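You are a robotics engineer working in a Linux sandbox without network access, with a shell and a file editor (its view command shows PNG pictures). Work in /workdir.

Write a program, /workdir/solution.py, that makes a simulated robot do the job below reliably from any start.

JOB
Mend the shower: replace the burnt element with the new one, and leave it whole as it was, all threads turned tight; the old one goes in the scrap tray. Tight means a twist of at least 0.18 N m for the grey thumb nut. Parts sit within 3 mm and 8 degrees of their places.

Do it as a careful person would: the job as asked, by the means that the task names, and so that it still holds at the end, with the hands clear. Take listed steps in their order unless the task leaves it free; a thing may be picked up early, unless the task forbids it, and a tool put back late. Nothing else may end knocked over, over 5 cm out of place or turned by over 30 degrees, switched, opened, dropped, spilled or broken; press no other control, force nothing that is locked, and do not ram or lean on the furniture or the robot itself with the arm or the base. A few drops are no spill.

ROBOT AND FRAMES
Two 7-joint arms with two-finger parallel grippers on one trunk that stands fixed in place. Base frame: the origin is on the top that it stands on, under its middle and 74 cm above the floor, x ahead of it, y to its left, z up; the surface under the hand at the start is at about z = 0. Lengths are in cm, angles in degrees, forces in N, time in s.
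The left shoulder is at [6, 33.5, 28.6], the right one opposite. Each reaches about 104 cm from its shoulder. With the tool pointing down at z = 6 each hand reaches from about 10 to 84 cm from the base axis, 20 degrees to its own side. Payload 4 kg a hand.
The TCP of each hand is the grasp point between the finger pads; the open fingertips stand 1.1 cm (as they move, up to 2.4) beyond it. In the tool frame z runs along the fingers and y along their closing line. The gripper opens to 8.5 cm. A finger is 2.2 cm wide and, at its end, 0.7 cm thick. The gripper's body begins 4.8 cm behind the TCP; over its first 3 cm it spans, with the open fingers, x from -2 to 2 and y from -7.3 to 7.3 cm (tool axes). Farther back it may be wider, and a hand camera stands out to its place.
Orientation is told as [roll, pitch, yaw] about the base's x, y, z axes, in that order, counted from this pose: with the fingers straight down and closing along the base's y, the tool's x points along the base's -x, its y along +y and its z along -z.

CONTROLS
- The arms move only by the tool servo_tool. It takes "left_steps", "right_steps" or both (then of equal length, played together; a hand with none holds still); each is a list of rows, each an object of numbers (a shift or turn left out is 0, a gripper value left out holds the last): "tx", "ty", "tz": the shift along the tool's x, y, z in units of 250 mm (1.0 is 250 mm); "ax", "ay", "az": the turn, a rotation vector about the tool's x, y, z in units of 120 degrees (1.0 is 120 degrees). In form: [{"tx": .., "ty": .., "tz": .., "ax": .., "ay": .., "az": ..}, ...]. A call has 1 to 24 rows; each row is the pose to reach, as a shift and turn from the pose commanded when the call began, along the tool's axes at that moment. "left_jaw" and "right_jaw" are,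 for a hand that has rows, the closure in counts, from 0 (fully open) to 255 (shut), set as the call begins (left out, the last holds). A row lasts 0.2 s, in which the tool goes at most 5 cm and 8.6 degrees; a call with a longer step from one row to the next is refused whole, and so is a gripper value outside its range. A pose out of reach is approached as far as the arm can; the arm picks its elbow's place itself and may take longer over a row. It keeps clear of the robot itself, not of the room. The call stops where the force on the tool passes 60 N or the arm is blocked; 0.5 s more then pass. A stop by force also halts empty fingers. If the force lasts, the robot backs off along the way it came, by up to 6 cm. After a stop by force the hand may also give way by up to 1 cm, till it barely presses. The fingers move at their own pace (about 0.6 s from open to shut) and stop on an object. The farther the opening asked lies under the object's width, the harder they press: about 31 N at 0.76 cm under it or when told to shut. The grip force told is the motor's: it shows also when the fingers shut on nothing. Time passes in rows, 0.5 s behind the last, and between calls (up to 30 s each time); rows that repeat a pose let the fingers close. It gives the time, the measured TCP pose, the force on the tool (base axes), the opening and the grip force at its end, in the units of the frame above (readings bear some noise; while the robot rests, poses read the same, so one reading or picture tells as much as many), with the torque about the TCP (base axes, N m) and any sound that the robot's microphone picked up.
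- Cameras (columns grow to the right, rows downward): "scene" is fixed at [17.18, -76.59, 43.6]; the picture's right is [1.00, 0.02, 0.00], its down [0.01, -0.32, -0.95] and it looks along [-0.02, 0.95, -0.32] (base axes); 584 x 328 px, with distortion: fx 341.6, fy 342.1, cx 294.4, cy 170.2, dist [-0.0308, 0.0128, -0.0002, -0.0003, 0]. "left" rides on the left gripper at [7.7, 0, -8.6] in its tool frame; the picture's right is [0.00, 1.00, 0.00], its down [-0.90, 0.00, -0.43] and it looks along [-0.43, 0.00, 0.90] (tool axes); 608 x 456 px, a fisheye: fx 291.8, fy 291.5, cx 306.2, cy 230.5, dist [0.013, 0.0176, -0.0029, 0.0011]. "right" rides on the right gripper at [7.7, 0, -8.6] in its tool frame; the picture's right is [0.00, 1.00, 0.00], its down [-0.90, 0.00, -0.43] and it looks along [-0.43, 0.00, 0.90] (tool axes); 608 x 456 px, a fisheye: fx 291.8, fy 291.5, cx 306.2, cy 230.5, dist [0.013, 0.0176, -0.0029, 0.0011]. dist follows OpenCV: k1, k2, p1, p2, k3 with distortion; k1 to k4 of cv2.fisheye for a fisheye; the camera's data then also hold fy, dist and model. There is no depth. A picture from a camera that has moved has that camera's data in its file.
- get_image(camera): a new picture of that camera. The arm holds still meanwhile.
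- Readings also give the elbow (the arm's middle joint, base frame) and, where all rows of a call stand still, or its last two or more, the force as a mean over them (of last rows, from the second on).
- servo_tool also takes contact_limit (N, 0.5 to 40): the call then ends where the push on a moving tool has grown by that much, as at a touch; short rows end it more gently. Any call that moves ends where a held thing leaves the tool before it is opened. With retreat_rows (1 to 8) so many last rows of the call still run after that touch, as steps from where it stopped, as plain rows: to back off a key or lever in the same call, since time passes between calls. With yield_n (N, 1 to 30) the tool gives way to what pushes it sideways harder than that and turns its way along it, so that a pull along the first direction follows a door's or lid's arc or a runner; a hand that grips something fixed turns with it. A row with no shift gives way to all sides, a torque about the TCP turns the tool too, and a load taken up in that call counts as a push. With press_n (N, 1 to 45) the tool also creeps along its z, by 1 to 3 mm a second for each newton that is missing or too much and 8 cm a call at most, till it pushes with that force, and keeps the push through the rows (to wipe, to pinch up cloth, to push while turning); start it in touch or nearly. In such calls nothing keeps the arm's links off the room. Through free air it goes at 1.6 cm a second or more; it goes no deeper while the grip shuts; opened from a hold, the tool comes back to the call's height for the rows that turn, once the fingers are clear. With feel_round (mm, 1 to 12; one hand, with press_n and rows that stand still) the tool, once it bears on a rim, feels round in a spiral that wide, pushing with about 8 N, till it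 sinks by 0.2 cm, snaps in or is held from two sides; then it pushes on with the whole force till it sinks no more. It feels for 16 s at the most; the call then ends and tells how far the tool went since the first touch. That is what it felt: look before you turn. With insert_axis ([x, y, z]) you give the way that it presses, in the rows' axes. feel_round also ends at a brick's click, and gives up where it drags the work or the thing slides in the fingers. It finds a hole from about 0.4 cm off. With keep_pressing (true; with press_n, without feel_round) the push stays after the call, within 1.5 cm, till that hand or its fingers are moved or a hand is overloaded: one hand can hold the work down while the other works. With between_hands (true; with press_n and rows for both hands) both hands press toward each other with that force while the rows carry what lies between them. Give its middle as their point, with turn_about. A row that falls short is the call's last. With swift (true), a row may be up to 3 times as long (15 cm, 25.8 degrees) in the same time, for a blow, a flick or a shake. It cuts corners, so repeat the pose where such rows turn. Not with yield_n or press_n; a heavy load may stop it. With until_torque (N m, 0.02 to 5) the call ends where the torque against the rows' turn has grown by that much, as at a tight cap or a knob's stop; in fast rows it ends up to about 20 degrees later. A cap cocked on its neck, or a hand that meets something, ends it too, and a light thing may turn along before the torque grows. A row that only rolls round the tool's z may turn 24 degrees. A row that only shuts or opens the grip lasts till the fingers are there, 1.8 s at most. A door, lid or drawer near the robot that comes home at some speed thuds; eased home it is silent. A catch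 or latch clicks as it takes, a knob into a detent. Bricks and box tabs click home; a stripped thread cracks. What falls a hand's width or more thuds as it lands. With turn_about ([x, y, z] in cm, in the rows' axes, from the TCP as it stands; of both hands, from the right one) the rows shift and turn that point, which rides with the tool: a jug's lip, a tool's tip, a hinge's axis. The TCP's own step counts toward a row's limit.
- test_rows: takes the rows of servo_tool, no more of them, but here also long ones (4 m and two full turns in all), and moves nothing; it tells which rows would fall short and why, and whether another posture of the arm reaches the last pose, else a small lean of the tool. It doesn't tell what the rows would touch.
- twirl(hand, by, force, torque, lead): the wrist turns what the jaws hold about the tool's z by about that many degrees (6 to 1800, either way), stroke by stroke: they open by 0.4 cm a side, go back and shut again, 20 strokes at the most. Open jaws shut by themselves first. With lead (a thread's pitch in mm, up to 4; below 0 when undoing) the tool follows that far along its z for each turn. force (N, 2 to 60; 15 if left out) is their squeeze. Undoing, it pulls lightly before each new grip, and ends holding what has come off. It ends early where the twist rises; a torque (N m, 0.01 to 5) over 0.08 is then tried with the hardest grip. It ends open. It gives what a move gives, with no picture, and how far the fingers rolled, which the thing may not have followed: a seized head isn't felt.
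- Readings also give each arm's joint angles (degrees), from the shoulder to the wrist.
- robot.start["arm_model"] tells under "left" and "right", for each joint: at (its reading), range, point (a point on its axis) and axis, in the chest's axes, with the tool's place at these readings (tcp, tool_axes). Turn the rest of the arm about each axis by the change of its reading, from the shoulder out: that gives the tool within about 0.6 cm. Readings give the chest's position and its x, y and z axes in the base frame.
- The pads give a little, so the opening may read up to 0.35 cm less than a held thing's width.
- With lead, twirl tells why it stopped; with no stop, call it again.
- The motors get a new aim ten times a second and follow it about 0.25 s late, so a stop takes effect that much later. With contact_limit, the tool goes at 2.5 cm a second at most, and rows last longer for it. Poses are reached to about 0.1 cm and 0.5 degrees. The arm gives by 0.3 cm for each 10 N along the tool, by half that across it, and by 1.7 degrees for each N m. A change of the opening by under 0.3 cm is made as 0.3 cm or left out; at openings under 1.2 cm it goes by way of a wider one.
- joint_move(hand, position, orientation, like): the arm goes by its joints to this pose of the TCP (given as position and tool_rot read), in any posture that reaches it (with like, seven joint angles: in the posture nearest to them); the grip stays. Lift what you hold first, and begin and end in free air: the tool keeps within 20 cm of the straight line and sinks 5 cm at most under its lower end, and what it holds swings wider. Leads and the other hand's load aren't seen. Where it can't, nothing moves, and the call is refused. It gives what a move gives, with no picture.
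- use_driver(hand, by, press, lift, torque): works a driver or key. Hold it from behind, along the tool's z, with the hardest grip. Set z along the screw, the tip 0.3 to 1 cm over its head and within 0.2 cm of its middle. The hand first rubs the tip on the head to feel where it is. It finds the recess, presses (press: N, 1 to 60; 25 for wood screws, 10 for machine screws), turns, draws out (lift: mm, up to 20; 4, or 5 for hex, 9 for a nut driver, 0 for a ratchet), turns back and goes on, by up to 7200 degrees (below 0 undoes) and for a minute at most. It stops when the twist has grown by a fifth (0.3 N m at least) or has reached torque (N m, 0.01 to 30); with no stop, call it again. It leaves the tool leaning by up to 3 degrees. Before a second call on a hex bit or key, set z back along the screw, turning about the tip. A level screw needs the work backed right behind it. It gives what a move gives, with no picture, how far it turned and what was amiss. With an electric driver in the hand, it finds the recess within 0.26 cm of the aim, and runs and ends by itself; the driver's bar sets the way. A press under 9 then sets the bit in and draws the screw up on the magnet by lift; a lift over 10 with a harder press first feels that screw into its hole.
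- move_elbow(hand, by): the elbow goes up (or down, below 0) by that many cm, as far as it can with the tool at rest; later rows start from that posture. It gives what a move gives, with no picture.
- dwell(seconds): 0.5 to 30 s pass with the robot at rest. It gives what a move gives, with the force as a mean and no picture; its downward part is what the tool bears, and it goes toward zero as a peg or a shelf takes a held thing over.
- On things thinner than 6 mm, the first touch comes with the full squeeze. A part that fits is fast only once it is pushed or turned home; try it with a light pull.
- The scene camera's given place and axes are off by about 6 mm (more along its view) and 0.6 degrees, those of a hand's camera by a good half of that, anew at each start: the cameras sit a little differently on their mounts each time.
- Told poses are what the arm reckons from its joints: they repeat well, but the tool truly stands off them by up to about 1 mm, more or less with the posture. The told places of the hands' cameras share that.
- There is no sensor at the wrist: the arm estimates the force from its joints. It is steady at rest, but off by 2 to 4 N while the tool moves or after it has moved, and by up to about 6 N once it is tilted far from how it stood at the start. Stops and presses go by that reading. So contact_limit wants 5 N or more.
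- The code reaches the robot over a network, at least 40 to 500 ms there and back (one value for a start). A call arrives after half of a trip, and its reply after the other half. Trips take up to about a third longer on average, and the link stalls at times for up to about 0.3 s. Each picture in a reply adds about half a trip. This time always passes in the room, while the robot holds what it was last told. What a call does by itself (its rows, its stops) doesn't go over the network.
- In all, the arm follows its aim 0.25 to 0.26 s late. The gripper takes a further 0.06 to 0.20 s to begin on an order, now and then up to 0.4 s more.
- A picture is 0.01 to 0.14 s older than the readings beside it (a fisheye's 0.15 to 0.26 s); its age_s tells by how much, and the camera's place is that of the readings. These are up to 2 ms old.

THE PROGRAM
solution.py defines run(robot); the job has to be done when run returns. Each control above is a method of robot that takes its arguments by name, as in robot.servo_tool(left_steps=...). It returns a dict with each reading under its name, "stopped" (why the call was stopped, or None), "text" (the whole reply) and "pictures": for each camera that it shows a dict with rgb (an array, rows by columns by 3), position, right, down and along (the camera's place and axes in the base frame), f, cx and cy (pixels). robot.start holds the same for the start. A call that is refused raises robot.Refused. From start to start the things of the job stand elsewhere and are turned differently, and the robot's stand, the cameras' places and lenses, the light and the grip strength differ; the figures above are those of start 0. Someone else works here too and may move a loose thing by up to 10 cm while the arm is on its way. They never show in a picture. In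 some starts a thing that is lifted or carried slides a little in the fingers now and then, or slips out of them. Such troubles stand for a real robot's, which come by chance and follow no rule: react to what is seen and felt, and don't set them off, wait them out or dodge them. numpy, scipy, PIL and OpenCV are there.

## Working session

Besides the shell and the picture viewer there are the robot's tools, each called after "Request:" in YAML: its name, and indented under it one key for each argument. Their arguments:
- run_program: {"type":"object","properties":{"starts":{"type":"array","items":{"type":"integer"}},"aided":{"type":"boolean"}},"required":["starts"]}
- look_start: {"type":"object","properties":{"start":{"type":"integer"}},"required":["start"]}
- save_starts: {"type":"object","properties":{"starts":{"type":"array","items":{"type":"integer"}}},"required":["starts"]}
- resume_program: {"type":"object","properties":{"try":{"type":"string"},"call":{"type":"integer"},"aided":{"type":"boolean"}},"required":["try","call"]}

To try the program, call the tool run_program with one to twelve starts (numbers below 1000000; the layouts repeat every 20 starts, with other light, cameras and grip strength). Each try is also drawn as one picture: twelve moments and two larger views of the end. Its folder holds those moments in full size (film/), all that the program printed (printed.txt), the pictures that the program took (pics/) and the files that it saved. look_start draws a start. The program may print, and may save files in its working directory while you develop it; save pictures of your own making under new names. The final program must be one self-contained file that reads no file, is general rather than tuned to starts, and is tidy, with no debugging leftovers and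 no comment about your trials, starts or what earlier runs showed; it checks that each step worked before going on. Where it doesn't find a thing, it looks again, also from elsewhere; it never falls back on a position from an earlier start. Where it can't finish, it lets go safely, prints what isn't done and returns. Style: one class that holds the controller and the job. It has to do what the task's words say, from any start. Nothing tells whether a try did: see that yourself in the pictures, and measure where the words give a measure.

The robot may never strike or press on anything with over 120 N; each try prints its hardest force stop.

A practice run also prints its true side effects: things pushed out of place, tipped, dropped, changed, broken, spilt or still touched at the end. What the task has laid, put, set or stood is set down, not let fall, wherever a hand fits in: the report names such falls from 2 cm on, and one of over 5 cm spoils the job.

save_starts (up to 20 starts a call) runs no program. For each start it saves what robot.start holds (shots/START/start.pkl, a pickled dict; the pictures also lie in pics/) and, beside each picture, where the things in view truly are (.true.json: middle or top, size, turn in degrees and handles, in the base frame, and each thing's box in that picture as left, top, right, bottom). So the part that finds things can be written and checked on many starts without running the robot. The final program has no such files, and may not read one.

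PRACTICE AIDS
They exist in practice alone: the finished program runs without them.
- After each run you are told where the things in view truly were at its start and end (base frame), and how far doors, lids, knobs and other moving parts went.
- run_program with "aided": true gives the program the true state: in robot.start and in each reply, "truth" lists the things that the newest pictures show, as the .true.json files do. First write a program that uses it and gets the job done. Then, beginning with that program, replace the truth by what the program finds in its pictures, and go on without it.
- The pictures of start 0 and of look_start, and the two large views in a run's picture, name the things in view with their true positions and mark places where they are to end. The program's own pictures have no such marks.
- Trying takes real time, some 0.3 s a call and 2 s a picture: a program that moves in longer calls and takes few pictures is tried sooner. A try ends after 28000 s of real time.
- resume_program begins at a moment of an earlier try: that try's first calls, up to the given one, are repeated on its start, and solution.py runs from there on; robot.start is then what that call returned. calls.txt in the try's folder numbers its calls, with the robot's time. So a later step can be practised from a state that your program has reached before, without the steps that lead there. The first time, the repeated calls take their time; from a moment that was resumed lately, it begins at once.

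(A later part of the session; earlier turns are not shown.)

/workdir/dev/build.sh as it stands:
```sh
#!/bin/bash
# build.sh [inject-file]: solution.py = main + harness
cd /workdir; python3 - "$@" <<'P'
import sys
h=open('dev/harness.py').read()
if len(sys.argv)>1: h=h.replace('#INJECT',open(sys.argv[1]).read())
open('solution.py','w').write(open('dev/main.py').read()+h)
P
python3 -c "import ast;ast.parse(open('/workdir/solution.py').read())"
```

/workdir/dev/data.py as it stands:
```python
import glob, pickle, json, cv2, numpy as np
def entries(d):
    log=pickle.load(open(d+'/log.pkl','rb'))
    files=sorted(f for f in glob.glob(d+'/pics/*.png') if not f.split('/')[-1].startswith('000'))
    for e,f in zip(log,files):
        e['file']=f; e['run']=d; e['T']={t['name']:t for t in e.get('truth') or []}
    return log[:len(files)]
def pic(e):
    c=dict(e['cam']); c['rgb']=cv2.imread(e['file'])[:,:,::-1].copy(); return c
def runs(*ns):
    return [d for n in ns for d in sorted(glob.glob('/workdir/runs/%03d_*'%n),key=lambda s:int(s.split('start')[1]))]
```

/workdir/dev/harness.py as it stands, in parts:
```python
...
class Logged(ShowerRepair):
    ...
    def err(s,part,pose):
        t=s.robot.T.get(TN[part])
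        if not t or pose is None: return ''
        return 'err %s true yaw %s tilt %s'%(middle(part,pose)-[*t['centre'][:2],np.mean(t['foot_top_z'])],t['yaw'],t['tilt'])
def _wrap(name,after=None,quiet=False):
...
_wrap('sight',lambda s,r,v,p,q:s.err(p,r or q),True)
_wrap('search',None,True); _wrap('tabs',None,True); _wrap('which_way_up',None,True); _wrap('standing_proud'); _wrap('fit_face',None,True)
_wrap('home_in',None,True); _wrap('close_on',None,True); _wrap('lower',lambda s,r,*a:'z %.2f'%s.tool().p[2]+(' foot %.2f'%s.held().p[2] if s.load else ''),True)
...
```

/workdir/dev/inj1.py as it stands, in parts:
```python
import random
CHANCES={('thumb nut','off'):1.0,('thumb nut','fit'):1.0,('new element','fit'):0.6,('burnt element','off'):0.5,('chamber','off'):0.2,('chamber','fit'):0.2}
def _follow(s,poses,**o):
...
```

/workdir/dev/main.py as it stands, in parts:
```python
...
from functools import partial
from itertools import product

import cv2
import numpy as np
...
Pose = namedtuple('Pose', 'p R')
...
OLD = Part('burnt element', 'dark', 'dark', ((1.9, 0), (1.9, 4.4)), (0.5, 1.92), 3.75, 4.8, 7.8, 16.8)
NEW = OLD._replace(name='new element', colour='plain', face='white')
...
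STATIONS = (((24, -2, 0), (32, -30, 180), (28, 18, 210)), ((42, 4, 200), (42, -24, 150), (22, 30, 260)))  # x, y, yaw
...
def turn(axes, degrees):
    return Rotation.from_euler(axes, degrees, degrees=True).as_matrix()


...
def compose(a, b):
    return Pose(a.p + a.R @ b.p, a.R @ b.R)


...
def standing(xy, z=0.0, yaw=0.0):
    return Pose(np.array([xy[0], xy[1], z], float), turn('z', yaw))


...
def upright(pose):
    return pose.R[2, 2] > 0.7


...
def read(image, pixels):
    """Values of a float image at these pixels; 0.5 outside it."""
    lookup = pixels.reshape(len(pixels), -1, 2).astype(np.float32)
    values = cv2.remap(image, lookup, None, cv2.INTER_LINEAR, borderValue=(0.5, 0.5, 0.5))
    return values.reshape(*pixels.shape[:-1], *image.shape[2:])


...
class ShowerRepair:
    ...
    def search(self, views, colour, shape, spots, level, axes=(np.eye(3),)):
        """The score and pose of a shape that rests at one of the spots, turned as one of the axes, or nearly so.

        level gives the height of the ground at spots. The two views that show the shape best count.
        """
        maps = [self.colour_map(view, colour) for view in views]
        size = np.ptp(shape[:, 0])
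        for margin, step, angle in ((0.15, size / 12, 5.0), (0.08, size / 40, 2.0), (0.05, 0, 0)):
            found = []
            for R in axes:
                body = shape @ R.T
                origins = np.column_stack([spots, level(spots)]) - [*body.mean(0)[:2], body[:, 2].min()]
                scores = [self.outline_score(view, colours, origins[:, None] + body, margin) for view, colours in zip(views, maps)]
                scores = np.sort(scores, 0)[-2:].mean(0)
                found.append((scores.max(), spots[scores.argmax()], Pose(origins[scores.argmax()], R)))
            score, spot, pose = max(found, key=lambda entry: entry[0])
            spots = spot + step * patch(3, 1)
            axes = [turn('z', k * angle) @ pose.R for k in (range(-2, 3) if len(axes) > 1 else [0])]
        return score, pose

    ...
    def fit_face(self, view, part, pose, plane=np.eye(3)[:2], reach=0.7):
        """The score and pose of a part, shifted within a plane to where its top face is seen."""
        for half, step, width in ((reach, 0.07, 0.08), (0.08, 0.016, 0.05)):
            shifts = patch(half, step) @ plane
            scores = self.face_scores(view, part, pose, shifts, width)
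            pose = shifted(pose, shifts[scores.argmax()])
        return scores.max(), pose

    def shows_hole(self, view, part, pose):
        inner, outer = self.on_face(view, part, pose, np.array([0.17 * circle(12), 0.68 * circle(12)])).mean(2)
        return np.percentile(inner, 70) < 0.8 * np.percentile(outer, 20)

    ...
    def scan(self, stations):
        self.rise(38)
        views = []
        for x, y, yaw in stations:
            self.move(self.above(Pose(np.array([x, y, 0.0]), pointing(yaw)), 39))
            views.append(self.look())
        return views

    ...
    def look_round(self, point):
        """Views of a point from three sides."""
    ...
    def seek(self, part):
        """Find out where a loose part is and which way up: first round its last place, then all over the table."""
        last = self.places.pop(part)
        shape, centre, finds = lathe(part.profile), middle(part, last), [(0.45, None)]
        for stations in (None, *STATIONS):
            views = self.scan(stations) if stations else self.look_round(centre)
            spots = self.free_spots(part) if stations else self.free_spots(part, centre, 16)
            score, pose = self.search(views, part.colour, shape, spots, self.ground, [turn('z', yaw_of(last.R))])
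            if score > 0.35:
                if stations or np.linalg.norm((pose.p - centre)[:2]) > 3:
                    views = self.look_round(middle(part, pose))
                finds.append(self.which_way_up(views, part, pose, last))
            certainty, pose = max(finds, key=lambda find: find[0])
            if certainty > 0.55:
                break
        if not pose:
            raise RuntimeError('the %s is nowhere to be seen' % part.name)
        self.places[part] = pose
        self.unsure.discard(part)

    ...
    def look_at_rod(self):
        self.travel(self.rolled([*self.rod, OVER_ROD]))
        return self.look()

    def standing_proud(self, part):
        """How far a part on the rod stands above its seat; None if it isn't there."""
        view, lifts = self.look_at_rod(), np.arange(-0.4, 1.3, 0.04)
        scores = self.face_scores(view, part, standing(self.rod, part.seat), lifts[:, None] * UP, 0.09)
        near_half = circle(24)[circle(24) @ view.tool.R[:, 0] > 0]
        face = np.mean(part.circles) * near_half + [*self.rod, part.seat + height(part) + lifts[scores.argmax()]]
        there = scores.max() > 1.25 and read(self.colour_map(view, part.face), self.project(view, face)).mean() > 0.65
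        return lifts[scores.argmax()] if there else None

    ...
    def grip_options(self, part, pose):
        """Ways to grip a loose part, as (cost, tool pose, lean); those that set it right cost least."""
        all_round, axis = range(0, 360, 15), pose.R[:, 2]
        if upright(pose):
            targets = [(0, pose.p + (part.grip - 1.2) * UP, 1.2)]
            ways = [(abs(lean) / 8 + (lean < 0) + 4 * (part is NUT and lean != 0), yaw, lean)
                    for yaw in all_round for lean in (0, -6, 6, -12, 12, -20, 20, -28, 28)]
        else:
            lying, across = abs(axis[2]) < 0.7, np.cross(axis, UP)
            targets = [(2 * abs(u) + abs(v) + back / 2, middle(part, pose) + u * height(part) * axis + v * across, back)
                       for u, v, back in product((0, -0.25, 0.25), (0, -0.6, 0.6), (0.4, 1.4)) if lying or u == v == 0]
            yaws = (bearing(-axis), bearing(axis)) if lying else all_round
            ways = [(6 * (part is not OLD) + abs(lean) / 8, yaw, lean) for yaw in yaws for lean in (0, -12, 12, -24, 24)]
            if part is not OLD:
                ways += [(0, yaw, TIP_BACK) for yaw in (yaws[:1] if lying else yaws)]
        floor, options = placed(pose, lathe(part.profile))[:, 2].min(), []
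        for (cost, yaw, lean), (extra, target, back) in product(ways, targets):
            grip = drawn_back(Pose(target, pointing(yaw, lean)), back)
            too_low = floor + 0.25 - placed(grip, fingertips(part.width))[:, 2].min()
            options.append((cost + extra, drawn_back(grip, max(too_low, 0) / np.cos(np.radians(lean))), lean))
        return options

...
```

View /workdir/dev/m.png

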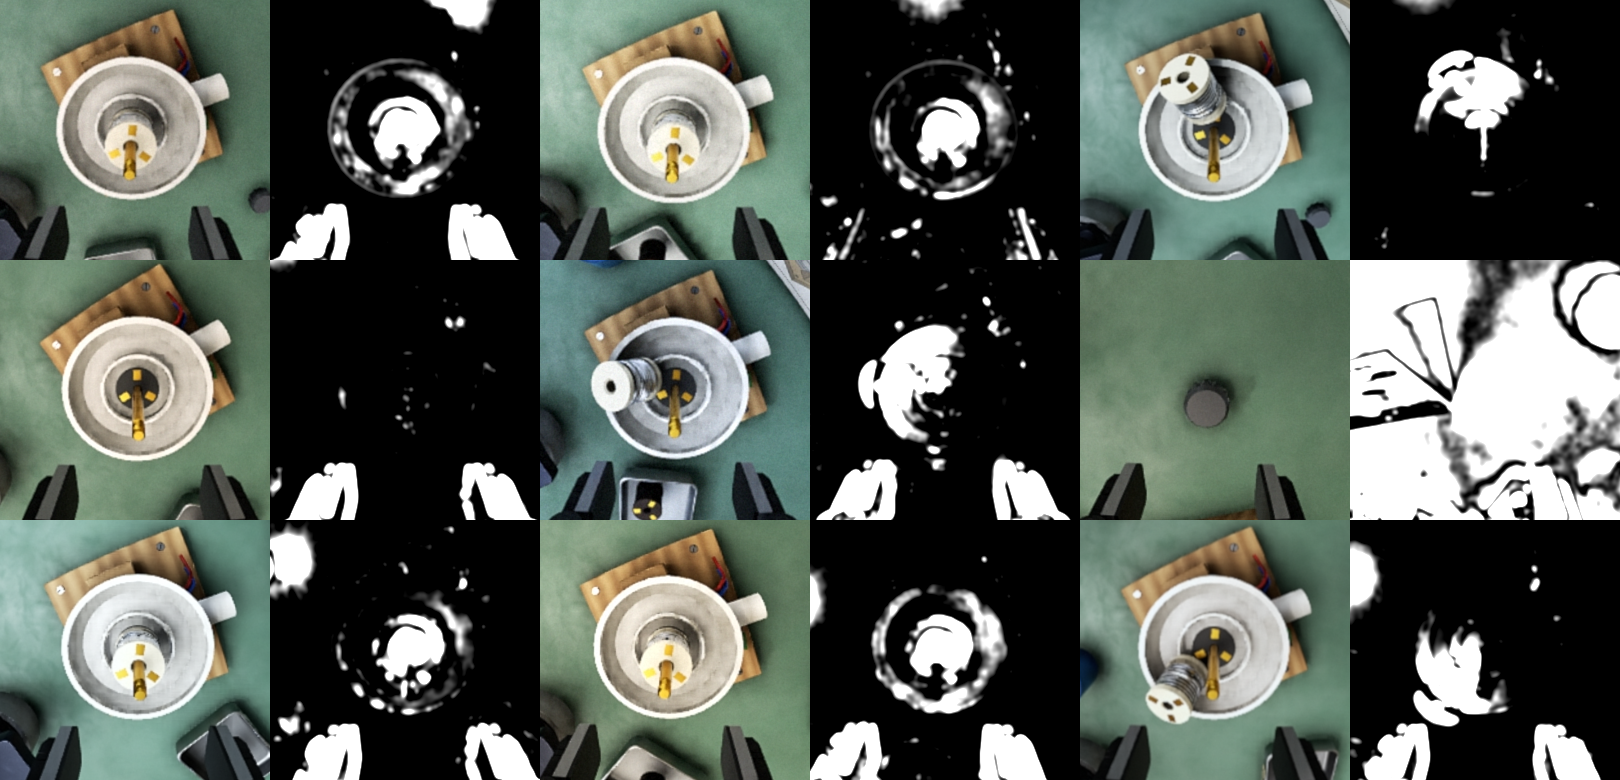

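```bash
cd /workdir; python3 - <<'P'
s=open('dev/main.py').read()
def rep(a,b):
    global s
    assert s.count(a)==1,(s.count(a),a)
    s=s.replace(a,b)
rep("from itertools import product\n","from itertools import product\nfrom operator import itemgetter\n")
rep("    return pose.R[2, 2] > 0.7\n","    return pose.R[2, 2] > 0.9\n")
rep("lying, across = abs(axis[2]) < 0.7,","lying, across = abs(axis[2]) < 0.9,")
rep("key=lambda entry: entry[0])","key=itemgetter(0))")
rep('''        for stations in (None, *STATIONS):
            views = self.scan(stations) if stations else self.look_round(centre)
''','''        if part in (OLD, NEW) and np.linalg.norm(centre[:2] - self.rod) < 10:
            finds.append(self.leaning_in_bowl(part))
        for stations in (None, *STATIONS):
            if any(certainty > 0.55 for certainty, _ in finds):
                break
            views = self.scan(stations) if stations else self.look_round(centre)
''')
rep('''            certainty, pose = max(finds, key=lambda find: find[0])
            if certainty > 0.55:
                break
''','''        pose = max(finds, key=itemgetter(0))[1]
''')
rep('''    def standing_proud(self, part):
''','''    def leaning_in_bowl(self, part):
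        """The certainty and pose of an element that has fallen into the open bowl and leans on its rim."""
        view = self.look_at_rod()
        poses = [compose(standing(self.rod, 0, yaw), LEANING) for yaw in range(0, 360, 15)]
        score, pose = max((self.fit_face(view, part, pose, reach=1.0) for pose in poses), key=itemgetter(0))
        return float(score > 1.2 and self.shows_hole(view, part, pose)), pose

    def standing_proud(self, part):
''')
rep('''        poses = [compose(standing(self.rod, 0, yaw), LEANING) for yaw in range(0, 360, 15)]
''','''        leaning = Pose(np.array([2.9, 0, 8.4]), turn('y', 35))
        poses = [compose(standing(self.rod, 0, yaw), leaning) for yaw in range(0, 360, 15)]
''')
open('dev/main.py','w').write(s)
s=open('dev/data.py').read()
s=s.replace("files=sorted(f for f in glob.glob(d+'/pics/*.png') if not f.split('/')[-1].startswith('000'))","files=sorted((f for f in glob.glob(d+'/pics/*.png') if not f.split('/')[-1].startswith('000')),key=lambda f:int(f.split('/')[-1].split('_')[0]))")
open('dev/data.py','w').write(s)
s=open('dev/harness.py').read()
s=s.replace("_wrap('standing_proud');","_wrap('standing_proud'); _wrap('leaning_in_bowl',lambda s,r,p:s.err(p,r[1]));")
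open('dev/harness.py','w').write(s)
s=open('dev/inj1.py').read()
s=s.replace("('new element','fit'):0.6","('new element','fit'):1.0")
open('dev/inj1.py','w').write(s)
P
grep -n "INJ" runs/024_start93/log.txt runs/022_start80/log.txt runs/023_start84/log.txt runs/023_start88/log.txt; bash dev/build.sh dev/inj1.py
```

```text
runs/024_start93/log.txt:28:  65  12  316.0    INJECTED DROP thumb nut P([24.02 28.11 17.52] yaw -105 up -1.00)
runs/024_start93/log.txt:129: 178  28  447.3    INJECTED DROP burnt element P([26.83  2.25 23.99] yaw -147 up -1.00)
runs/024_start93/log.txt:227: 291  48  567.5    INJECTED DROP new element P([25.14 11.05 23.9 ] yaw -110 up -0.99)
runs/022_start80/log.txt:31:  70  13  312.1    INJECTED DROP thumb nut P([29.92 -8.    5.2 ] yaw -135 up -1.00)
runs/022_start80/log.txt:110: 160  26  408.2    INJECTED DROP chamber P([32.81 -8.87 25.34] yaw -142 up -1.00)
runs/022_start80/log.txt:176: 243  39  500.7    INJECTED DROP burnt element P([ 16.72 -15.65  24.  ] yaw 158 up -1.00)
runs/022_start80/log.txt:234: 303  50  558.2    INJECTED DROP new element P([20.81 17.21 23.22] yaw -160 up -1.00)
runs/023_start84/log.txt:28:  64  12  318.4    INJECTED DROP thumb nut P([24.81 11.03 21.48] yaw -41 up -1.00)
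runs/023_start84/log.txt:222: 303  46  657.2    INJECTED DROP chamber P([21.13 11.27 24.19] yaw -108 up -1.00)
runs/023_start84/log.txt:283: 365  56  738.1    INJECTED DROP burnt element P([ 12.03 -14.42  23.95] yaw -174 up -1.00)
runs/023_start84/log.txt:421: 516  83  932.8    INJECTED DROP new element P([20.86  4.27 23.31] yaw -127 up -0.99)
runs/023_start88/log.txt:28:  67  12  309.5    INJECTED DROP thumb nut P([23.99 17.32 21.95] yaw -58 up -1.00)
runs/023_start88/log.txt:2554:2652  71 1568.9    INJECTED DROP new element P([19.19  6.4  23.6 ] yaw 105 up -1.00)
```

Request:
run_program:
  starts: [77,92,74,93,80,84,97,98,99,100,101,102]
  aided: true

```text
start 77: the program ran to its end; ended at 1166 s after 649 calls; force stops 0; side effects: none; picture: runs/025_start77/film.png
truly, at the start (base frame, cm): shower rose middle [26.5, 10.0, 12.4], turned -90.0 degrees; new element middle [30.9, 31.9, 2.2], turned 89.0 degrees; grey thumb nut middle [26.5, 10.0, 16.5], turned -90.0 degrees; scrap top [24.6, -10.7, 0.4], turned -62.0 degrees; leaflet middle [47.3, 6.7, 13.3], turned -86.0 degrees; scrap tray middle [24.6, -10.7, 1.5], turned -62.0 degrees
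truly, at the end (base frame, cm): shower rose middle [26.5, 10.0, 12.4], turned -90.0 degrees; new element middle [26.5, 10.0, 10.0], turned 30.0 degrees; grey thumb nut middle [26.5, 10.0, 16.5], turned -50.0 degrees; burnt element middle [24.4, -11.3, 2.6], turned -108.0 degrees; scrap top [24.6, -10.7, 0.4], turned -62.0 degrees; leaflet middle [47.3, 6.7, 13.3], turned -86.0 degrees; scrap tray middle [24.6, -10.7, 1.5], turned -62.0 degrees
The shower is mended.

start 92: the program ran to its end; ended at 1303 s after 830 calls; force stops 0; side effects: none; picture: runs/025_start92/film.png
truly, at the start (base frame, cm): shower rose middle [21.5, 5.0, 12.4], turned -90.0 degrees; new element middle [6.4, 18.8, 2.2], turned 118.0 degrees; grey thumb nut middle [21.5, 5.0, 16.5], turned -90.0 degrees; scrap top [16.2, -19.1, 0.4], turned -103.0 degrees; leaflet middle [49.7, 2.6, 13.3], turned -107.0 degrees
truly, at the end (base frame, cm): shower rose middle [21.5, 5.0, 12.4], turned -95.0 degrees; new element middle [21.5, 5.0, 10.0], turned 30.0 degrees; grey thumb nut middle [21.5, 5.0, 16.5], turned -22.0 degrees; burnt element middle [15.5, -19.9, 2.6], turned -129.0 degrees; scrap top [16.2, -19.1, 0.4], turned -103.0 degrees; leaflet middle [49.7, 2.6, 13.3], turned -107.0 degrees; scrap tray middle [16.2, -19.1, 1.5], turned -103.0 degrees
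The shower is mended.

start 74: the program ran to its end; ended at 1234 s after 769 calls; force stops 0; side effects: none; picture: runs/025_start74/film.png
truly, at the start (base frame, cm): shower rose middle [26.5, -5.0, 12.4], turned -90.0 degrees; new element middle [30.7, 10.9, 2.2], turned -15.0 degrees; grey thumb nut middle [26.5, -5.0, 16.5], turned -90.0 degrees; scrap top [25.1, -31.3, 0.4], turned -126.0 degrees; leaflet middle [59.2, -4.8, 13.3], turned -93.0 degrees; scrap tray middle [25.1, -31.3, 1.5], turned -126.0 degrees
truly, at the end (base frame, cm): shower rose middle [26.5, -5.0, 12.4], turned -90.0 degrees; new element middle [26.5, -5.0, 10.0], turned 31.0 degrees; grey thumb nut middle [26.5, -5.0, 16.5], turned 169.0 degrees; burnt element middle [25.3, -32.3, 2.3], turned 90.0 degrees; scrap top [25.1, -31.4, 0.4], turned -126.0 degrees; leaflet middle [59.2, -4.8, 13.3], turned -93.0 degrees; scrap tray middle [25.1, -31.4, 1.5], turned -126.0 degrees
The shower is mended.

start 93: the program ran to its end; ended at 1005 s after 523 calls; force stops 0; side effects: none; picture: runs/025_start93/film.png
truly, at the start (base frame, cm): shower rose middle [26.5, 10.0, 12.4], turned -90.0 degrees; new element middle [14.0, 22.2, 2.2], turned 154.0 degrees; grey thumb nut middle [26.5, 10.0, 16.5], turned -90.0 degrees; scrap top [28.2, -14.7, 0.4], turned -113.0 degrees; leaflet middle [56.1, 6.6, 13.3], turned -97.0 degrees; scrap tray middle [28.2, -14.7, 1.5], turned -113.0 degrees
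truly, at the end (base frame, cm): shower rose middle [26.5, 10.0, 12.4], turned -90.0 degrees; new element middle [26.5, 10.0, 10.0], turned -91.0 degrees; grey thumb nut middle [26.5, 10.0, 16.5], turned 73.0 degrees; burnt element middle [27.6, -15.1, 2.6], turned -153.0 degrees; scrap top [28.2, -14.7, 0.4], turned -113.0 degrees; leaflet middle [56.1, 6.6, 13.3], turned -97.0 degrees; scrap tray middle [28.2, -14.7, 1.5], turned -113.0 degrees
The shower is mended.

start 80: the program ran to its end; ended at 681 s after 403 calls; force stops 0; side effects: yd element burnt was dropped, not set down; picture: runs/025_start80/film.png
truly, at the start (base frame, cm): shower rose middle [21.5, 10.0, 12.4], turned -90.0 degrees; new element middle [19.8, 27.4, 2.2], turned 166.0 degrees; grey thumb nut middle [21.5, 10.0, 16.5], turned -90.0 degrees; scrap top [16.6, -15.6, 0.4], turned -66.0 degrees; leaflet middle [50.2, 6.9, 13.3], turned -74.0 degrees; scrap tray middle [16.6, -15.6, 1.5], turned -66.0 degrees
truly, at the end (base frame, cm): blue heating chamber middle [52.5, -42.5, 3.1], turned 165.0 degrees; red sealing ring middle [52.4, -42.6, 5.9], turned 165.0 degrees; shower rose middle [42.0, -30.5, 3.2], turned -160.0 degrees; new element middle [21.0, 13.2, 10.1], turned 166.0 degrees; grey thumb nut middle [30.0, -8.0, 1.0], turned -32.0 degrees; burnt element middle [16.8, -15.7, 2.6], turned 170.0 degrees; scrap top [16.6, -15.6, 0.4], turned -66.0 degrees
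Stopped, as the new element is nowhere to be seen. Not done: fit the new element; fit the chamber; fit the sealing ring; fit the rose; fit the thumb nut.

start 84: the program ran to its end; ended at 853 s after 454 calls; force stops 0; side effects: yd element burnt was dropped, not set down; picture: runs/025_start84/film.png
truly, at the start (base frame, cm): shower rose middle [21.5, 0.0, 12.4], turned -90.0 degrees; new element middle [15.5, 24.9, 2.2], turned -33.0 degrees; grey thumb nut middle [21.5, 0.0, 16.5], turned -90.0 degrees; scrap top [10.5, -16.7, 0.4], turned -119.0 degrees; leaflet middle [50.1, -6.2, 13.3], turned -72.0 degrees; scrap tray middle [10.5, -16.7, 1.5], turned -119.0 degrees
truly, at the end (base frame, cm): blue heating chamber middle [23.2, 17.2, 3.1], turned -98.0 degrees; red sealing ring middle [23.1, 17.1, 5.9], turned -98.0 degrees; shower rose middle [42.0, -42.4, 3.2], turned -170.0 degrees; new element middle [19.6, 20.5, 1.9], turned -24.0 degrees; grey thumb nut middle [28.5, 23.5, 1.0], turned 30.0 degrees; burnt element middle [10.3, -17.1, 2.6], turned 138.0 degrees; scrap top [10.5, -16.7, 0.4], turned -119.0 degrees; leaflet middle [50.1, -6.2, 13.3], turned -72.0 degrees
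Stopped, as the new element is nowhere to be seen. Not done: fit the new element; fit the chamber; fit the sealing ring; fit the rose; fit the thumb nut.

start 97: the program ran to its end; ended at 1016 s after 508 calls; force stops 0; side effects: none; picture: runs/025_start97/film.png
truly, at the start (base frame, cm): shower rose middle [26.5, 10.0, 12.4], turned -90.0 degrees; new element middle [30.9, 31.9, 2.2], turned 90.0 degrees; grey thumb nut middle [26.5, 10.0, 16.5], turned -90.0 degrees; scrap top [24.6, -10.7, 0.4], turned -62.0 degrees; leaflet middle [47.3, 6.7, 13.3], turned -86.0 degrees; scrap tray middle [24.6, -10.7, 1.5], turned -62.0 degrees
truly, at the end (base frame, cm): shower rose middle [26.5, 10.0, 12.4], turned -90.0 degrees; new element middle [26.5, 10.0, 10.0], turned 30.0 degrees; grey thumb nut middle [26.5, 10.0, 16.5], turned 119.0 degrees; burnt element middle [24.4, -11.0, 2.6], turned -110.0 degrees; scrap top [24.6, -10.7, 0.4], turned -62.0 degrees; leaflet middle [47.3, 6.7, 13.3], turned -86.0 degrees; scrap tray middle [24.6, -10.7, 1.5], turned -62.0 degrees
The shower is mended.

start 98: the program ran to its end; ended at 753 s after 448 calls; force stops 0; side effects: none; picture: runs/025_start98/film.png
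truly, at the start (base frame, cm): shower rose middle [21.5, 10.0, 12.4], turned -90.0 degrees; new element middle [12.3, 24.1, 2.2], turned 127.0 degrees; grey thumb nut middle [21.5, 10.0, 16.5], turned -90.0 degrees; scrap top [28.4, -14.7, 0.4], turned -91.0 degrees; leaflet middle [49.5, 0.4, 13.3], turned -98.0 degrees; scrap tray middle [28.4, -14.7, 1.5], turned -91.0 degrees
truly, at the end (base frame, cm): shower rose middle [21.5, 9.9, 12.4], turned -90.0 degrees; new element middle [12.3, 24.1, 2.2], turned 127.0 degrees; grey thumb nut middle [21.7, 20.8, 1.0], turned 56.0 degrees; scrap top [28.4, -14.7, 0.4], turned -91.0 degrees; leaflet middle [49.5, 0.4, 13.3], turned -98.0 degrees
Stopped, as the thumb nut cannot be taken up. Not done: take off the thumb nut; take off the rose; take off the chamber; put the burnt element in the scrap tray; find the contacts; fit the new element; fit the chamber; fit the sealing ring; fit the rose; fit the thumb nut.

start 99: the program ran to its end; ended at 1343 s after 803 calls; force stops 0; side effects: none; picture: runs/025_start99/film.png
truly, at the start (base frame, cm): shower rose middle [26.5, 0.0, 12.4], turned -90.0 degrees; new element middle [22.9, 21.9, 2.2], turned -142.0 degrees; grey thumb nut middle [26.5, 0.0, 16.5], turned -90.0 degrees; scrap top [23.2, -25.6, 0.4], turned -53.0 degrees; scrap tray middle [23.2, -25.6, 1.5], turned -53.0 degrees; leaflet middle [57.9, 9.3, 13.3], turned -90.0 degrees
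truly, at the end (base frame, cm): shower rose middle [26.5, 0.0, 12.4], turned -90.0 degrees; new element middle [26.5, 0.0, 10.0], turned -91.0 degrees; grey thumb nut middle [26.5, 0.0, 16.5], turned 67.0 degrees; burnt element middle [21.4, -25.9, 2.6], turned -119.0 degrees; scrap top [23.2, -25.6, 0.4], turned -53.0 degrees; leaflet middle [57.9, 9.3, 13.3], turned -90.0 degrees; scrap tray middle [23.2, -25.6, 1.5], turned -53.0 degrees
The shower is mended.

start 100: the program ran to its end; ended at 1027 s after 1088 calls; force stops 0; side effects: none; picture: runs/025_start100/film.png
truly, at the start (base frame, cm): shower rose middle [21.5, 10.0, 12.4], turned -90.0 degrees; new element middle [19.8, 27.4, 2.2], turned 166.0 degrees; grey thumb nut middle [21.5, 10.0, 16.5], turned -90.0 degrees; scrap top [16.6, -15.6, 0.4], turned -66.0 degrees; leaflet middle [50.2, 6.9, 13.3], turned -74.0 degrees; scrap tray middle [16.6, -15.6, 1.5], turned -66.0 degrees
truly, at the end (base frame, cm): shower rose middle [21.5, 10.0, 12.4], turned -90.0 degrees; new element middle [19.7, 27.5, 2.2], turned 168.0 degrees; grey thumb nut middle [31.8, -6.9, 1.7], turned 30.0 degrees; scrap top [16.6, -15.6, 0.4], turned -66.0 degrees; leaflet middle [50.2, 6.9, 13.3], turned -74.0 degrees; scrap tray middle [16.6, -15.6, 1.5], turned -66.0 degrees
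Stopped, as the thumb nut cannot be taken up. Not done: take off the thumb nut; take off the rose; take off the chamber; put the burnt element in the scrap tray; find the contacts; fit the new element; fit the chamber; fit the sealing ring; fit the rose; fit the thumb nut.

start 101: the program ran to its end; ended at 1444 s after 879 calls; force stops 0; side effects: none; picture: runs/025_start101/film.png
truly, at the start (base frame, cm): shower rose middle [21.5, 5.0, 12.4], turned -90.0 degrees; new element middle [25.1, 20.2, 2.2], turned -37.0 degrees; grey thumb nut middle [21.5, 5.0, 16.5], turned -90.0 degrees; scrap top [10.9, -13.5, 0.4], turned -81.0 degrees; leaflet middle [53.2, 16.6, 13.3], turned -72.0 degrees
truly, at the end (base frame, cm): shower rose middle [21.5, 5.0, 12.4], turned -90.0 degrees; new element middle [21.5, 5.0, 10.0], turned 29.0 degrees; grey thumb nut middle [21.5, 5.0, 16.5], turned 75.0 degrees; burnt element middle [10.0, -14.1, 2.6], turned -135.0 degrees; scrap top [10.9, -13.5, 0.4], turned -81.0 degrees; scrap tray middle [10.9, -13.5, 1.5], turned -81.0 degrees; leaflet middle [53.2, 16.6, 13.3], turned -72.0 degrees
The shower is mended.

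start 102: the program ran to its end; ended at 1204 s after 751 calls; force stops 0; side effects: none; picture: runs/025_start102/film.png
truly, at the start (base frame, cm): shower rose middle [21.5, 5.0, 12.4], turned -90.0 degrees; new element middle [23.4, 24.6, 2.2], turned 102.0 degrees; grey thumb nut middle [21.5, 5.0, 16.5], turned -90.0 degrees; scrap top [25.2, -13.7, 0.4], turned -99.0 degrees; leaflet middle [44.4, 10.7, 13.3], turned -90.0 degrees
truly, at the end (base frame, cm): shower rose middle [21.5, 5.0, 12.4], turned -90.0 degrees; new element middle [21.5, 5.0, 10.0], turned 149.0 degrees; grey thumb nut middle [21.5, 5.0, 16.5], turned 38.0 degrees; burnt element middle [25.2, -13.5, 2.6], turned -173.0 degrees; scrap top [25.2, -13.7, 0.4], turned -99.0 degrees; leaflet middle [44.4, 10.7, 13.3], turned -90.0 degrees; scrap tray middle [25.2, -13.7, 1.5], turned -99.0 degrees
The shower is mended.
```

```bash
cd /workdir; for s in 80 84; do echo == $s; awk '/INJECTED DROP new/{f=1} f' runs/025_start$s/log.txt | grep -v -e "choose [12]\.[0-9]* P.*J7 -\?\(80\|0\)$" -e "fit_face" -e "look_round =>" | cut -c1-170 | head -70; done
```

```text
== 80
 356  59  624.5    INJECTED DROP new element P([20.79 17.18 23.17] yaw -159 up -1.00)
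 358  59  626.8   thread_on RAISED InterruptedError()
 358  59  626.8  fit RAISED InterruptedError()
 358  59  626.8  recover new element
 359  59  627.8   standing_proud new element
 363  60  631.6   standing_proud => None 
 363  60  631.6   seek new element
 363  60  631.6    leaning_in_bowl new element
 367  61  634.0    leaning_in_bowl => (0.00,P([21.88 11.82  8.4 ] yaw 75 up 0.82)) err [ 1.2  -0.16  0.1 ] true yaw 166.0 tilt 73
 367  61  634.0    look_round [21.53 10.06  2.2 ]
 382  64  648.2    search plain => (0.41,P([20.54  7.77  9.3 ] yaw -0 up 1.00)) 
 382  64  648.2     search plain => (0.41,P([20.5   7.77  9.3 ] yaw -0 up 1.00)) 
 382  64  648.2     search plain => (0.36,P([18.28  7.01 11.2 ] yaw 1 up 0.00)) 
 382  64  648.2    which_way_up new element => (0.36,P([18.28  7.01 11.2 ] yaw 1 up 0.00)) 
 382  64  648.2    scan ((24,-2,0),(32,-30,180),(28,18,210))
 393  67  666.4    scan => (view,view,view) 
 393  67  666.4    search plain => (0.33,P([36.97 23.18  0.  ] yaw -0 up 1.00)) 
 393  67  666.4    scan ((42,4,200),(42,-24,150),(22,30,260))
 402  70  679.4    scan => (view,view,view) 
 402  70  679.4    search plain => (0.31,P([ 20.6  -17.98   0.4 ] yaw -0 up 1.00)) 
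 402  70  679.4   seek RAISED RuntimeError('the new element is nowhere to be seen')
 402  70  679.4  recover RAISED RuntimeError('the new element is nowhere to be seen')
 402  70  679.4  withdraw
 403  70  681.0  withdraw => None 
 403  70  681.0  end
== 84
 369  63  725.2    INJECTED DROP new element P([20.93  4.29 23.47] yaw -127 up -1.00)
 370  63  727.0      ! servo_tool {'right_jaw': 118} -> None thud (21.64,0.25,24.14) gap 4.60 F (-1.30,-1.60,0.30) J7 -7.90 
 371  63  728.4   thread_on RAISED InterruptedError()
 371  63  728.4  fit RAISED InterruptedError()
 371  63  728.4  recover new element
 372  63  729.6   standing_proud new element
 376  64  732.9   standing_proud => None 
 376  64  732.9   seek new element
 376  64  732.9    leaning_in_bowl new element
 380  65  736.5    leaning_in_bowl => (0.00,P([25.19  1.97  8.4 ] yaw 30 up 0.82)) err [  6.68 -17.9    8.3 ] true yaw -24.0 tilt 90
 380  65  736.5    look_round [21.64  0.26  2.2 ]
 395  68  755.3    search plain => (0.42,P([36.26  9.59  0.  ] yaw -0 up 1.00)) 
 395  68  755.3    look_round [36.26  9.59  2.2 ]
 396  68  755.3     choose 4.00 P([30.84 12.17 26.2 ] yaw 155 up -1.00) room 3.4 J7 -87
 403  69  767.0     choose 4.15 P([27.08  8.75 16.2 ] yaw -125 up -1.00) room 2.6 J7 -9
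 409  70  774.8     choose 4.38 P([31.7  14.22 20.05] yaw -45 up -0.94) room 3.3 J7 58
 415  71  785.6     search plain => (0.34,P([36.76  9.69  0.  ] yaw -0 up 1.00)) 
 415  71  785.6     search plain => (0.43,P([34.95  9.62  1.9 ] yaw 15 up 0.00)) 
 415  71  785.6    which_way_up new element => (0.43,P([34.95  9.62  1.9 ] yaw 15 up 0.00)) 
 415  71  785.6    scan ((24,-2,0),(32,-30,180),(28,18,210))
 426  74  807.9    scan => (view,view,view) 
 426  74  807.9    search plain => (0.34,P([24.21 17.04  0.  ] yaw -0 up 1.00)) 
 426  74  807.9    scan ((42,4,200),(42,-24,150),(22,30,260))
 435  77  824.3    scan => (view,view,view) 
 435  77  824.3    search plain => (0.36,P([24.18 17.83  0.  ] yaw -0 up 1.00)) 
 435  77  824.3    look_round [24.18 17.83  2.2 ]
 441  78  833.4       ! move_elbow {'hand': 'right', 'by': 25} -> None None (24.19,17.77,16.24) gap 5.62 F (-0.50,-1.60,-1.70) J7 -89.60 
 447  79  841.7       ! move_elbow {'hand': 'right', 'by': 25} -> None None (24.13,17.85,16.26) gap 5.62 F (-0.40,-1.20,-1.40) J7 -1.80 
 452  80  847.2     search plain => (0.36,P([24.27 17.74  0.  ] yaw -0 up 1.00)) 
 452  80  847.2     search plain => (0.41,P([24.06 15.04  1.9 ] yaw 87 up 0.00)) 
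 452  80  847.2    which_way_up new element => (0.41,P([24.06 15.04  1.9 ] yaw 87 up 0.00)) 
 452  80  847.2   seek RAISED RuntimeError('the new element is nowhere to be seen')
 452  80  847.2  recover RAISED RuntimeError('the new element is nowhere to be seen')
 452  80  847.2  withdraw
 454  80  852.6  withdraw => None 
 454  80  852.6  end
```

```bash
cd /workdir; for s in 98 100; do echo == $s; awk '/INJECTED DROP/{f=1} f' runs/025_start$s/log.txt | grep -v -e "choose [12]\.[0-9]* P.*J7 -\?\(80\|0\)$" -e "fit_face" -e "look_round" -e "search" -e which_way -e "seek thumb" | cut -c1-200 | awk '/\? test/{n++; if(n>6)next} {print}' | head -75; done
```

```text
== 98
  66  12  315.2    INJECTED DROP thumb nut P([22.82 19.6  21.5 ] yaw -51 up -1.00)
  67  12  316.4      ! servo_tool {'right_jaw': 132} -> None thud (23.29,22.92,21.75) gap 4.12 F (-0.90,-2.10,0.50) J7 33.80 
  68  12  317.6   set_down RAISED InterruptedError()
  68  12  317.6  park RAISED InterruptedError()
  68  12  317.6  recover thumb nut
  85  15  335.6   seek => None P([21.67 20.68  0.  ] yaw -0 up 1.00)err [-0.03 -0.12  0.  ] true yaw 56.0 tilt 0
  85  15  335.6  recover => None 
  85  15  335.6  fetch thumb nut
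  85  15  335.6   pick thumb nut False
  86  15  335.6    choose 0.00 P([21.67 20.68  2.6 ] yaw -60 up -1.00) 0 room -0.7 J7 46
  92  16  341.8     sight thumb nut => P([21.74 20.8   0.  ] yaw -0 up 1.00) err [0.04 0.   0.  ] true yaw 56.0 tilt 0
  95  17  344.8     sight thumb nut => P([21.73 20.75  0.  ] yaw -0 up 1.00) err [ 0.03 -0.05  0.  ] true yaw 56.0 tilt 0
  95  17  344.8    home_in P([21.67 20.68  2.6 ] yaw -60 up -1.00) => P([21.73 20.75  2.6 ] yaw -60 up -1.00) 
  97  17  347.7       ! servo_tool {'contact_limit': 9} -> stopped in row 4 (right hand): the force on the tool changed by as much as was asked; the commanded pose now lies on the row's line, as far a
  99  17  350.7    close_on P([21.73 20.75  2.6 ] yaw -60 up -1.00) => False 
 100  17  352.2   pick => False 
 116  20  369.1   seek => None P([21.6  20.78  0.  ] yaw -0 up 1.00)err [-0.1  -0.02  0.  ] true yaw 56.0 tilt 0
 116  20  369.1   pick thumb nut False
 117  20  369.1    choose 0.00 P([21.6  20.78  2.6 ] yaw -120 up -1.00) 0 room -0.7 J7 -14
 123  21  377.3     sight thumb nut => P([21.74 20.78  0.  ] yaw -0 up 1.00) err [ 0.04 -0.02  0.  ] true yaw 56.0 tilt 0
 126  22  380.3     sight thumb nut => P([21.72 20.78  0.  ] yaw -0 up 1.00) err [ 0.02 -0.02  0.  ] true yaw 56.0 tilt 0
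 126  22  380.3    home_in P([21.6  20.78  2.6 ] yaw -120 up -1.00) => P([21.72 20.78  2.6 ] yaw -120 up -1.00) 
 128  22  383.1       ! servo_tool {'contact_limit': 9} -> stopped in row 4 (right hand): the force on the tool changed by as much as was asked; the commanded pose now lies on the row's line, as far a
 130  22  386.1    close_on P([21.72 20.78  2.6 ] yaw -120 up -1.00) => False 
 131  22  387.6   pick => False 
 147  25  402.9   seek => None P([21.59 20.74  0.  ] yaw -0 up 1.00)err [-0.11 -0.06  0.  ] true yaw 56.0 tilt 0
 147  25  402.9   pick thumb nut True
 148  25  402.9    choose 0.36 P([21.59 20.74  2.6 ] yaw -60 up -1.00) 0 room -0.7 J7 46
 154  25  411.1       ! servo_tool {'contact_limit': 9} -> stopped in row 4 (right hand): the force on the tool changed by as much as was asked; the commanded pose now lies on the row's line, as far a
 156  25  414.1    close_on P([21.59 20.74  2.6 ] yaw -60 up -1.00) => False 
 157  25  415.5   pick => False 
 173  28  432.5   seek => None P([21.57 20.6   0.  ] yaw -0 up 1.00)err [-0.13 -0.2   0.  ] true yaw 56.0 tilt 0
 173  28  432.5   pick thumb nut True
 174  28  432.5    choose 0.25 P([21.57 20.6   2.6 ] yaw -120 up -1.00) 0 room -0.9 J7 -14
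 179  28  440.8       ! servo_tool {'contact_limit': 9} -> stopped in row 3 (right hand): the force on the tool changed by as much as was asked; the commanded pose now lies on the row's line, as far a
 181  28  443.9    close_on P([21.57 20.6   2.6 ] yaw -120 up -1.00) => False 
 182  28  445.4   pick => False 
 199  31  461.9   seek => None P([21.63 20.75  0.  ] yaw -0 up 1.00)err [-0.07 -0.05  0.  ] true yaw 56.0 tilt 0
 199  31  461.9   pick thumb nut True
 200  31  461.9    choose 0.15 P([21.63 20.75  2.6 ] yaw -120 up -1.00) 0 room -0.7 J7 -14
 205  31  470.3       ! servo_tool {'contact_limit': 9} -> stopped in row 4 (right hand): the force on the tool changed by as much as was asked; the commanded pose now lies on the row's line, as far a
 207  31  473.3    close_on P([21.63 20.75  2.6 ] yaw -120 up -1.00) => False 
 208  31  474.8   pick => False 
 225  34  491.2   seek => None P([21.58 20.79  0.  ] yaw -0 up 1.00)err [-0.12 -0.01  0.  ] true yaw 56.0 tilt 0
 225  34  491.2   pick thumb nut True
 226  34  491.2    choose 0.57 P([21.58 20.79  2.6 ] yaw -45 up -1.00) 0 room -0.7 J7 61
 232  34  499.4       ! servo_tool {'contact_limit': 9} -> stopped in row 7 (right hand): the force on the tool changed by as much as was asked; the commanded pose now lies on the row's line, as far a
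 234  34  502.4    close_on P([21.58 20.79  2.6 ] yaw -45 up -1.00) => False 
 235  34  504.2   pick => False 
 251  37  521.6   seek => None P([21.73 20.74  0.  ] yaw -0 up 1.00)err [ 0.03 -0.06  0.  ] true yaw 56.0 tilt 0
 251  37  521.6   pick thumb nut True
 252  37  521.6    choose 0.09 P([21.73 20.74  2.6 ] yaw -135 up -1.00) 0 room -0.8 J7 -29
 258  37  532.3       ! servo_tool {'contact_limit': 9} -> stopped in row 7 (right hand): the force on the tool changed by as much as was asked; the commanded pose now lies on the row's line, as far a
 260  37  535.2    close_on P([21.73 20.74  2.6 ] yaw -135 up -1.00) => False 
 261  37  536.9   pick => False 
 278  40  553.0   seek => None P([21.6  20.69  0.  ] yaw -0 up 1.00)err [-0.1  -0.11  0.  ] true yaw 56.0 tilt 0
 278  40  553.0   pick thumb nut True
 279  40  553.0    choose 0.52 P([21.6  20.69  2.6 ] yaw -60 up -1.00) 0 room -0.7 J7 46
 285  40  561.0       ! servo_tool {'contact_limit': 9} -> stopped in row 4 (right hand): the force on the tool changed by as much as was asked; the commanded pose now lies on the row's line, as far a
 287  40  564.0    close_on P([21.6  20.69  2.6 ] yaw -60 up -1.00) => False 
 288  40  565.5   pick => False 
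 305  43  583.6   seek => None P([21.58 20.76  0.  ] yaw -0 up 1.00)err [-0.12 -0.04  0.  ] true yaw 56.0 tilt 0
 305  43  583.6   pick thumb nut True
 306  43  583.6    choose 0.56 P([21.58 20.76  2.6 ] yaw -135 up -1.00) 0 room -0.8 J7 -29
 312  43  594.3       ! servo_tool {'contact_limit': 9} -> stopped in row 7 (right hand): the force on the tool changed by as much as was asked; the commanded pose now lies on the row's line, as far a
 314  43  597.2    close_on P([21.58 20.76  2.6 ] yaw -135 up -1.00) => False 
 315  43  598.9   pick => False 
 332  46  615.0   seek => None P([21.56 20.71  0.  ] yaw -0 up 1.00)err [-0.14 -0.09  0.  ] true yaw 56.0 tilt 0
 332  46  615.0   pick thumb nut True
 333  46  615.0    choose 0.33 P([21.56 20.71  2.6 ] yaw -60 up -1.00) 0 room -0.7 J7 46
 339  46  623.0       ! servo_tool {'contact_limit': 9} -> stopped in row 4 (right hand): the force on the tool changed by as much as was asked; the commanded pose now lies on the row's line, as far a
 341  46  626.0    close_on P([21.56 20.71  2.6 ] yaw -60 up -1.00) => False 
 342  46  627.4   pick => False 
 358  49  644.4   seek => None P([21.62 20.77  0.  ] yaw -0 up 1.00)err [-0.08 -0.03  0.  ] true yaw 56.0 tilt 0
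 358  49  644.4   pick thumb nut True
== 100
  68  12  315.3    INJECTED DROP thumb nut P([25.6   1.39 21.82] yaw -58 up -1.00)
  69  12  316.5      ! servo_tool {'right_jaw': 132} -> None thud (26.84,-1.24,21.77) gap 4.09 F (-1.40,0.70,-1.50) J7 41.80 
  70  12  317.6   set_down RAISED InterruptedError()
  70  12  317.6  park RAISED InterruptedError()
  70  12  317.6  recover thumb nut
  89  15  336.7    scan ((24,-2,0),(32,-30,180),(28,18,210))
 100  18  355.4    scan => (view,view,view) 
 115  21  371.2   seek => None P([ 26.1 -23.1   1.9] yaw -180 up -1.00)err [-0.1  0.   0. ] true yaw -47.0 tilt 180
 115  21  371.2  recover => None 
 115  21  371.2  fetch thumb nut
 115  21  371.2   pick thumb nut False
 116  21  371.2    choose 0.20 P([ 26.64 -24.04   2.83] yaw 120 up -0.87) -30 room 3.8 J7 -5
 125  22  386.0     take_hold P([ 26.1 -23.1   1.9] yaw -180 up -1.00) => None hold [-0.48  0.1   1.33] err [-0.1  0.   0. ] true yaw -47.0 tilt 180
 125  22  386.0    close_on P([ 26.64 -24.04   2.83] yaw 120 up -0.87) => True 
 128  23  388.5    check_hold => None hold [-0.48  0.1   1.33] P([ 26.77 -24.5    4.53] yaw 180 up -1.00)err [-0.13  0.01  0.03] true yaw -47.0 tilt 179
 129  23  390.1   pick => True 
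 129  23  390.1   park thumb nut
 129  23  390.1    set_down [59] (45) 1.80
 130  23  390.1     choose 9.86 P([25.51 24.7   3.3 ] yaw -165 up -0.71) room -0.4 J7 -134
 136  24  400.4     check_hold => None hold [-0.48  0.1   1.33] P([26.06 24.72  6.04] yaw -140 up -0.26)err [ 0.04 -0.14 -0.01] true yaw 58.0 tilt 105
 138  24  404.4        ! servo_tool {'contact_limit': 6} -> stopped in row 11 (right hand): the force on the tool changed by as much as was asked; the commanded pose now lies on the row's line, as far
 138  24  404.4     lower 6 => True z 3.25 foot 1.97
 141  24  407.2       choose 2.75 P([21.13 26.08 15.77] yaw 170 up -1.00) room 4.0 J7 -86
 152  26  418.9         ! move_elbow {'hand': 'right', 'by': 25} -> None None (24.91,19.42,15.76) gap 5.08 F (-0.80,1.60,-0.70) J7 -12.70 
 157  27  423.4     seek => None P([25.49 24.92  1.7 ] yaw -172 up -0.00)err [ 0.03 -0.05 -0.  ] true yaw 104.0 tilt 90
 157  27  423.4    set_down => True 
 157  27  423.4   park => True 
 157  27  423.4   pick thumb nut False
 158  27  425.9      ! move_elbow {'hand': 'right', 'by': 25} -> None None (27.06,25.04,15.80) gap 5.08 F (-0.40,1.60,-1.20) J7 74.80 
 159  27  425.9    choose 6.20 P([26.43 25.05  2.59] yaw 8 up -1.00) 0 room 2.3 J7 117
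 167  28  435.2     take_hold P([25.49 24.92  1.7 ] yaw -172 up -0.00) => None hold [0.93 0.04 0.91] err [-0.07  0.05  0.05] true yaw 102.0 tilt 90
 167  28  435.2    close_on P([26.43 25.05  2.59] yaw 8 up -1.00) => True 
 170  29  437.6    check_hold => None hold [0.93 0.04 0.91] P([25.55 24.95  4.64] yaw -172 up -0.00)err [-0.01 -0.01 -0.01] true yaw 101.0 tilt 91
 171  29  439.3   pick => True 
 171  29  439.3   park thumb nut
 171  29  439.3    set_down [58] (0) 1.80
 172  29  439.3     choose -16.70 P([29.96 -8.    2.61] yaw -60 up -1.00) room 3.1 J7 74
 178  30  446.9     check_hold => None hold [0.93 0.04 0.91] P([29.51 -7.19  5.69] yaw 120 up 0.01)err [-0.02 -0.01 -0.01] true yaw 36.0 tilt 90
 180  30  450.6        ! servo_tool {'contact_limit': 6} -> stopped in row 10 (right hand): the force on the tool changed by as much as was asked; the commanded pose now lies on the row's line, as far
 180  30  450.6     lower 6 => True z 2.58 foot 1.67
 188  31  460.8         ! move_elbow {'hand': 'right', 'by': 25} -> None None (29.99,-8.01,15.68) gap 5.12 F (-1.50,-0.50,-1.50) J7 -64.50 
 190  31  461.9         ! move_elbow {'hand': 'right', 'by': 25} -> None None (29.99,-8.01,15.68) gap 5.12 F (-1.50,-0.50,-1.50) J7 -64.50 
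 199  33  470.8     seek => None P([29.58 -7.3   1.7 ] yaw 124 up -0.00)err [ 0.11 -0.08  0.05] true yaw 35.0 tilt 90
 199  33  470.8    set_down => True 
 199  33  470.8   park => True 
 199  33  470.8   pick thumb nut False
 200  33  470.8      ? test 6 right hand would fall short: row 4, 5, 6 (row 4: joint 6, 7 at its end (1 is at the shoulder); short by 0.1 cm and 15.0 degrees; another posture of the arm reaches the la
 201  33  470.8      ? test 6 right hand would fall short: row 5, 6 (row 5: joint 6, 7 at its end (1 is at the shoulder); short by 0.6 cm and 20.0 degrees; another posture of the arm reaches the last 
 202  33  470.8      ? test 6 right hand would fall short: row 4, 5, 6 (row 4: joint 6, 7 at its end (1 is at the shoulder); short by 0.2 cm and 16.0 degrees; another posture of the arm reaches the la
 203  33  470.8      ? test 6 right hand would fall short: row 5, 6 (row 5: joint 6, 7 at its end (1 is at the shoulder); short by 0.6 cm and 21.0 degrees; another posture of the arm reaches the last 
 204  33  470.8      ? test 6 right hand would fall short: row 4, 5, 6 (row 4: joint 6, 7 at its end (1 is at the shoulder); short by 0.2 cm and 15.0 degrees; another posture of the arm reaches the la
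 205  33  470.8      ? test 6 right hand would fall short: row 5, 6 (row 5: joint 6, 7 at its end (1 is at the shoulder); short by 0.6 cm and 20.0 degrees; another posture of the arm reaches the last 
 236  33  470.8    choose 6.20 P([30.11 -8.08  2.59] yaw -56 up -1.00) 0 room 3.4 J7 78
 244  34  486.7     take_hold P([29.58 -7.3   1.7 ] yaw 124 up -0.00) => None hold [0.95 0.03 0.87] err [ 0.11 -0.08  0.05] true yaw 35.0 tilt 90
 244  34  486.7    close_on P([30.11 -8.08  2.59] yaw -56 up -1.00) => True 
 247  35  489.1    check_hold => None hold [0.95 0.03 0.87] P([29.66 -7.27  4.79] yaw 124 up -0.01)err [ 0.09 -0.06  0.03] true yaw 33.0 tilt 90
 248  35  490.7   pick => True 
 248  35  490.7   park thumb nut
 248  35  490.7    set_down [58] (0) 1.80
 249  35  490.7     choose -16.70 P([29.97 -8.02  2.57] yaw -60 up -1.00) room 3.1 J7 74
 253  36  493.9     check_hold => None hold [0.95 0.03 0.87] P([29.65 -7.15  5.65] yaw 120 up -0.00)err [ 0.13 -0.08  0.05] true yaw 31.0 tilt 90
 255  36  497.7        ! servo_tool {'contact_limit': 6} -> stopped in row 10 (right hand): the force on the tool changed by as much as was asked; the commanded pose now lies on the row's line, as far
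 255  36  497.7     lower 6 => True z 2.56 foot 1.69
 263  37  508.7         ! move_elbow {'hand': 'right', 'by': 25} -> None None (30.06,-8.03,15.67) gap 5.15 F (-0.40,0.60,-1.10) J7 -72.30 
 273  39  517.7     seek => None P([29.47 -7.23  1.7 ] yaw 122 up -0.00)err [ 0.07 -0.13  0.05] true yaw 31.0 tilt 90
 273  39  517.7    set_down => True 
 273  39  517.7   park => True 
 273  39  517.7   pick thumb nut False
 310  39  517.7    choose 6.20 P([29.97 -8.03  2.59] yaw -58 up -1.00) 0 room 3.2 J7 76
 318  40  533.3     take_hold P([29.47 -7.23  1.7 ] yaw 122 up -0.00) => None hold [ 0.95 -0.    0.89] err [ 0.07 -0.13  0.  ] true yaw 31.0 tilt 90
 318  40  533.3    close_on P([29.97 -8.03  2.59] yaw -58 up -1.00) => True 
 321  41  535.6    check_hold => None hold [ 0.95 -0.    0.89] P([29.49 -7.22  4.75] yaw 122 up -0.00)err [ 0.09 -0.12  0.05] true yaw 31.0 tilt 90
 322  41  537.2   pick => True 
 322  41  537.2   park thumb nut
 322  41  537.2    set_down [58] (0) 1.80
```

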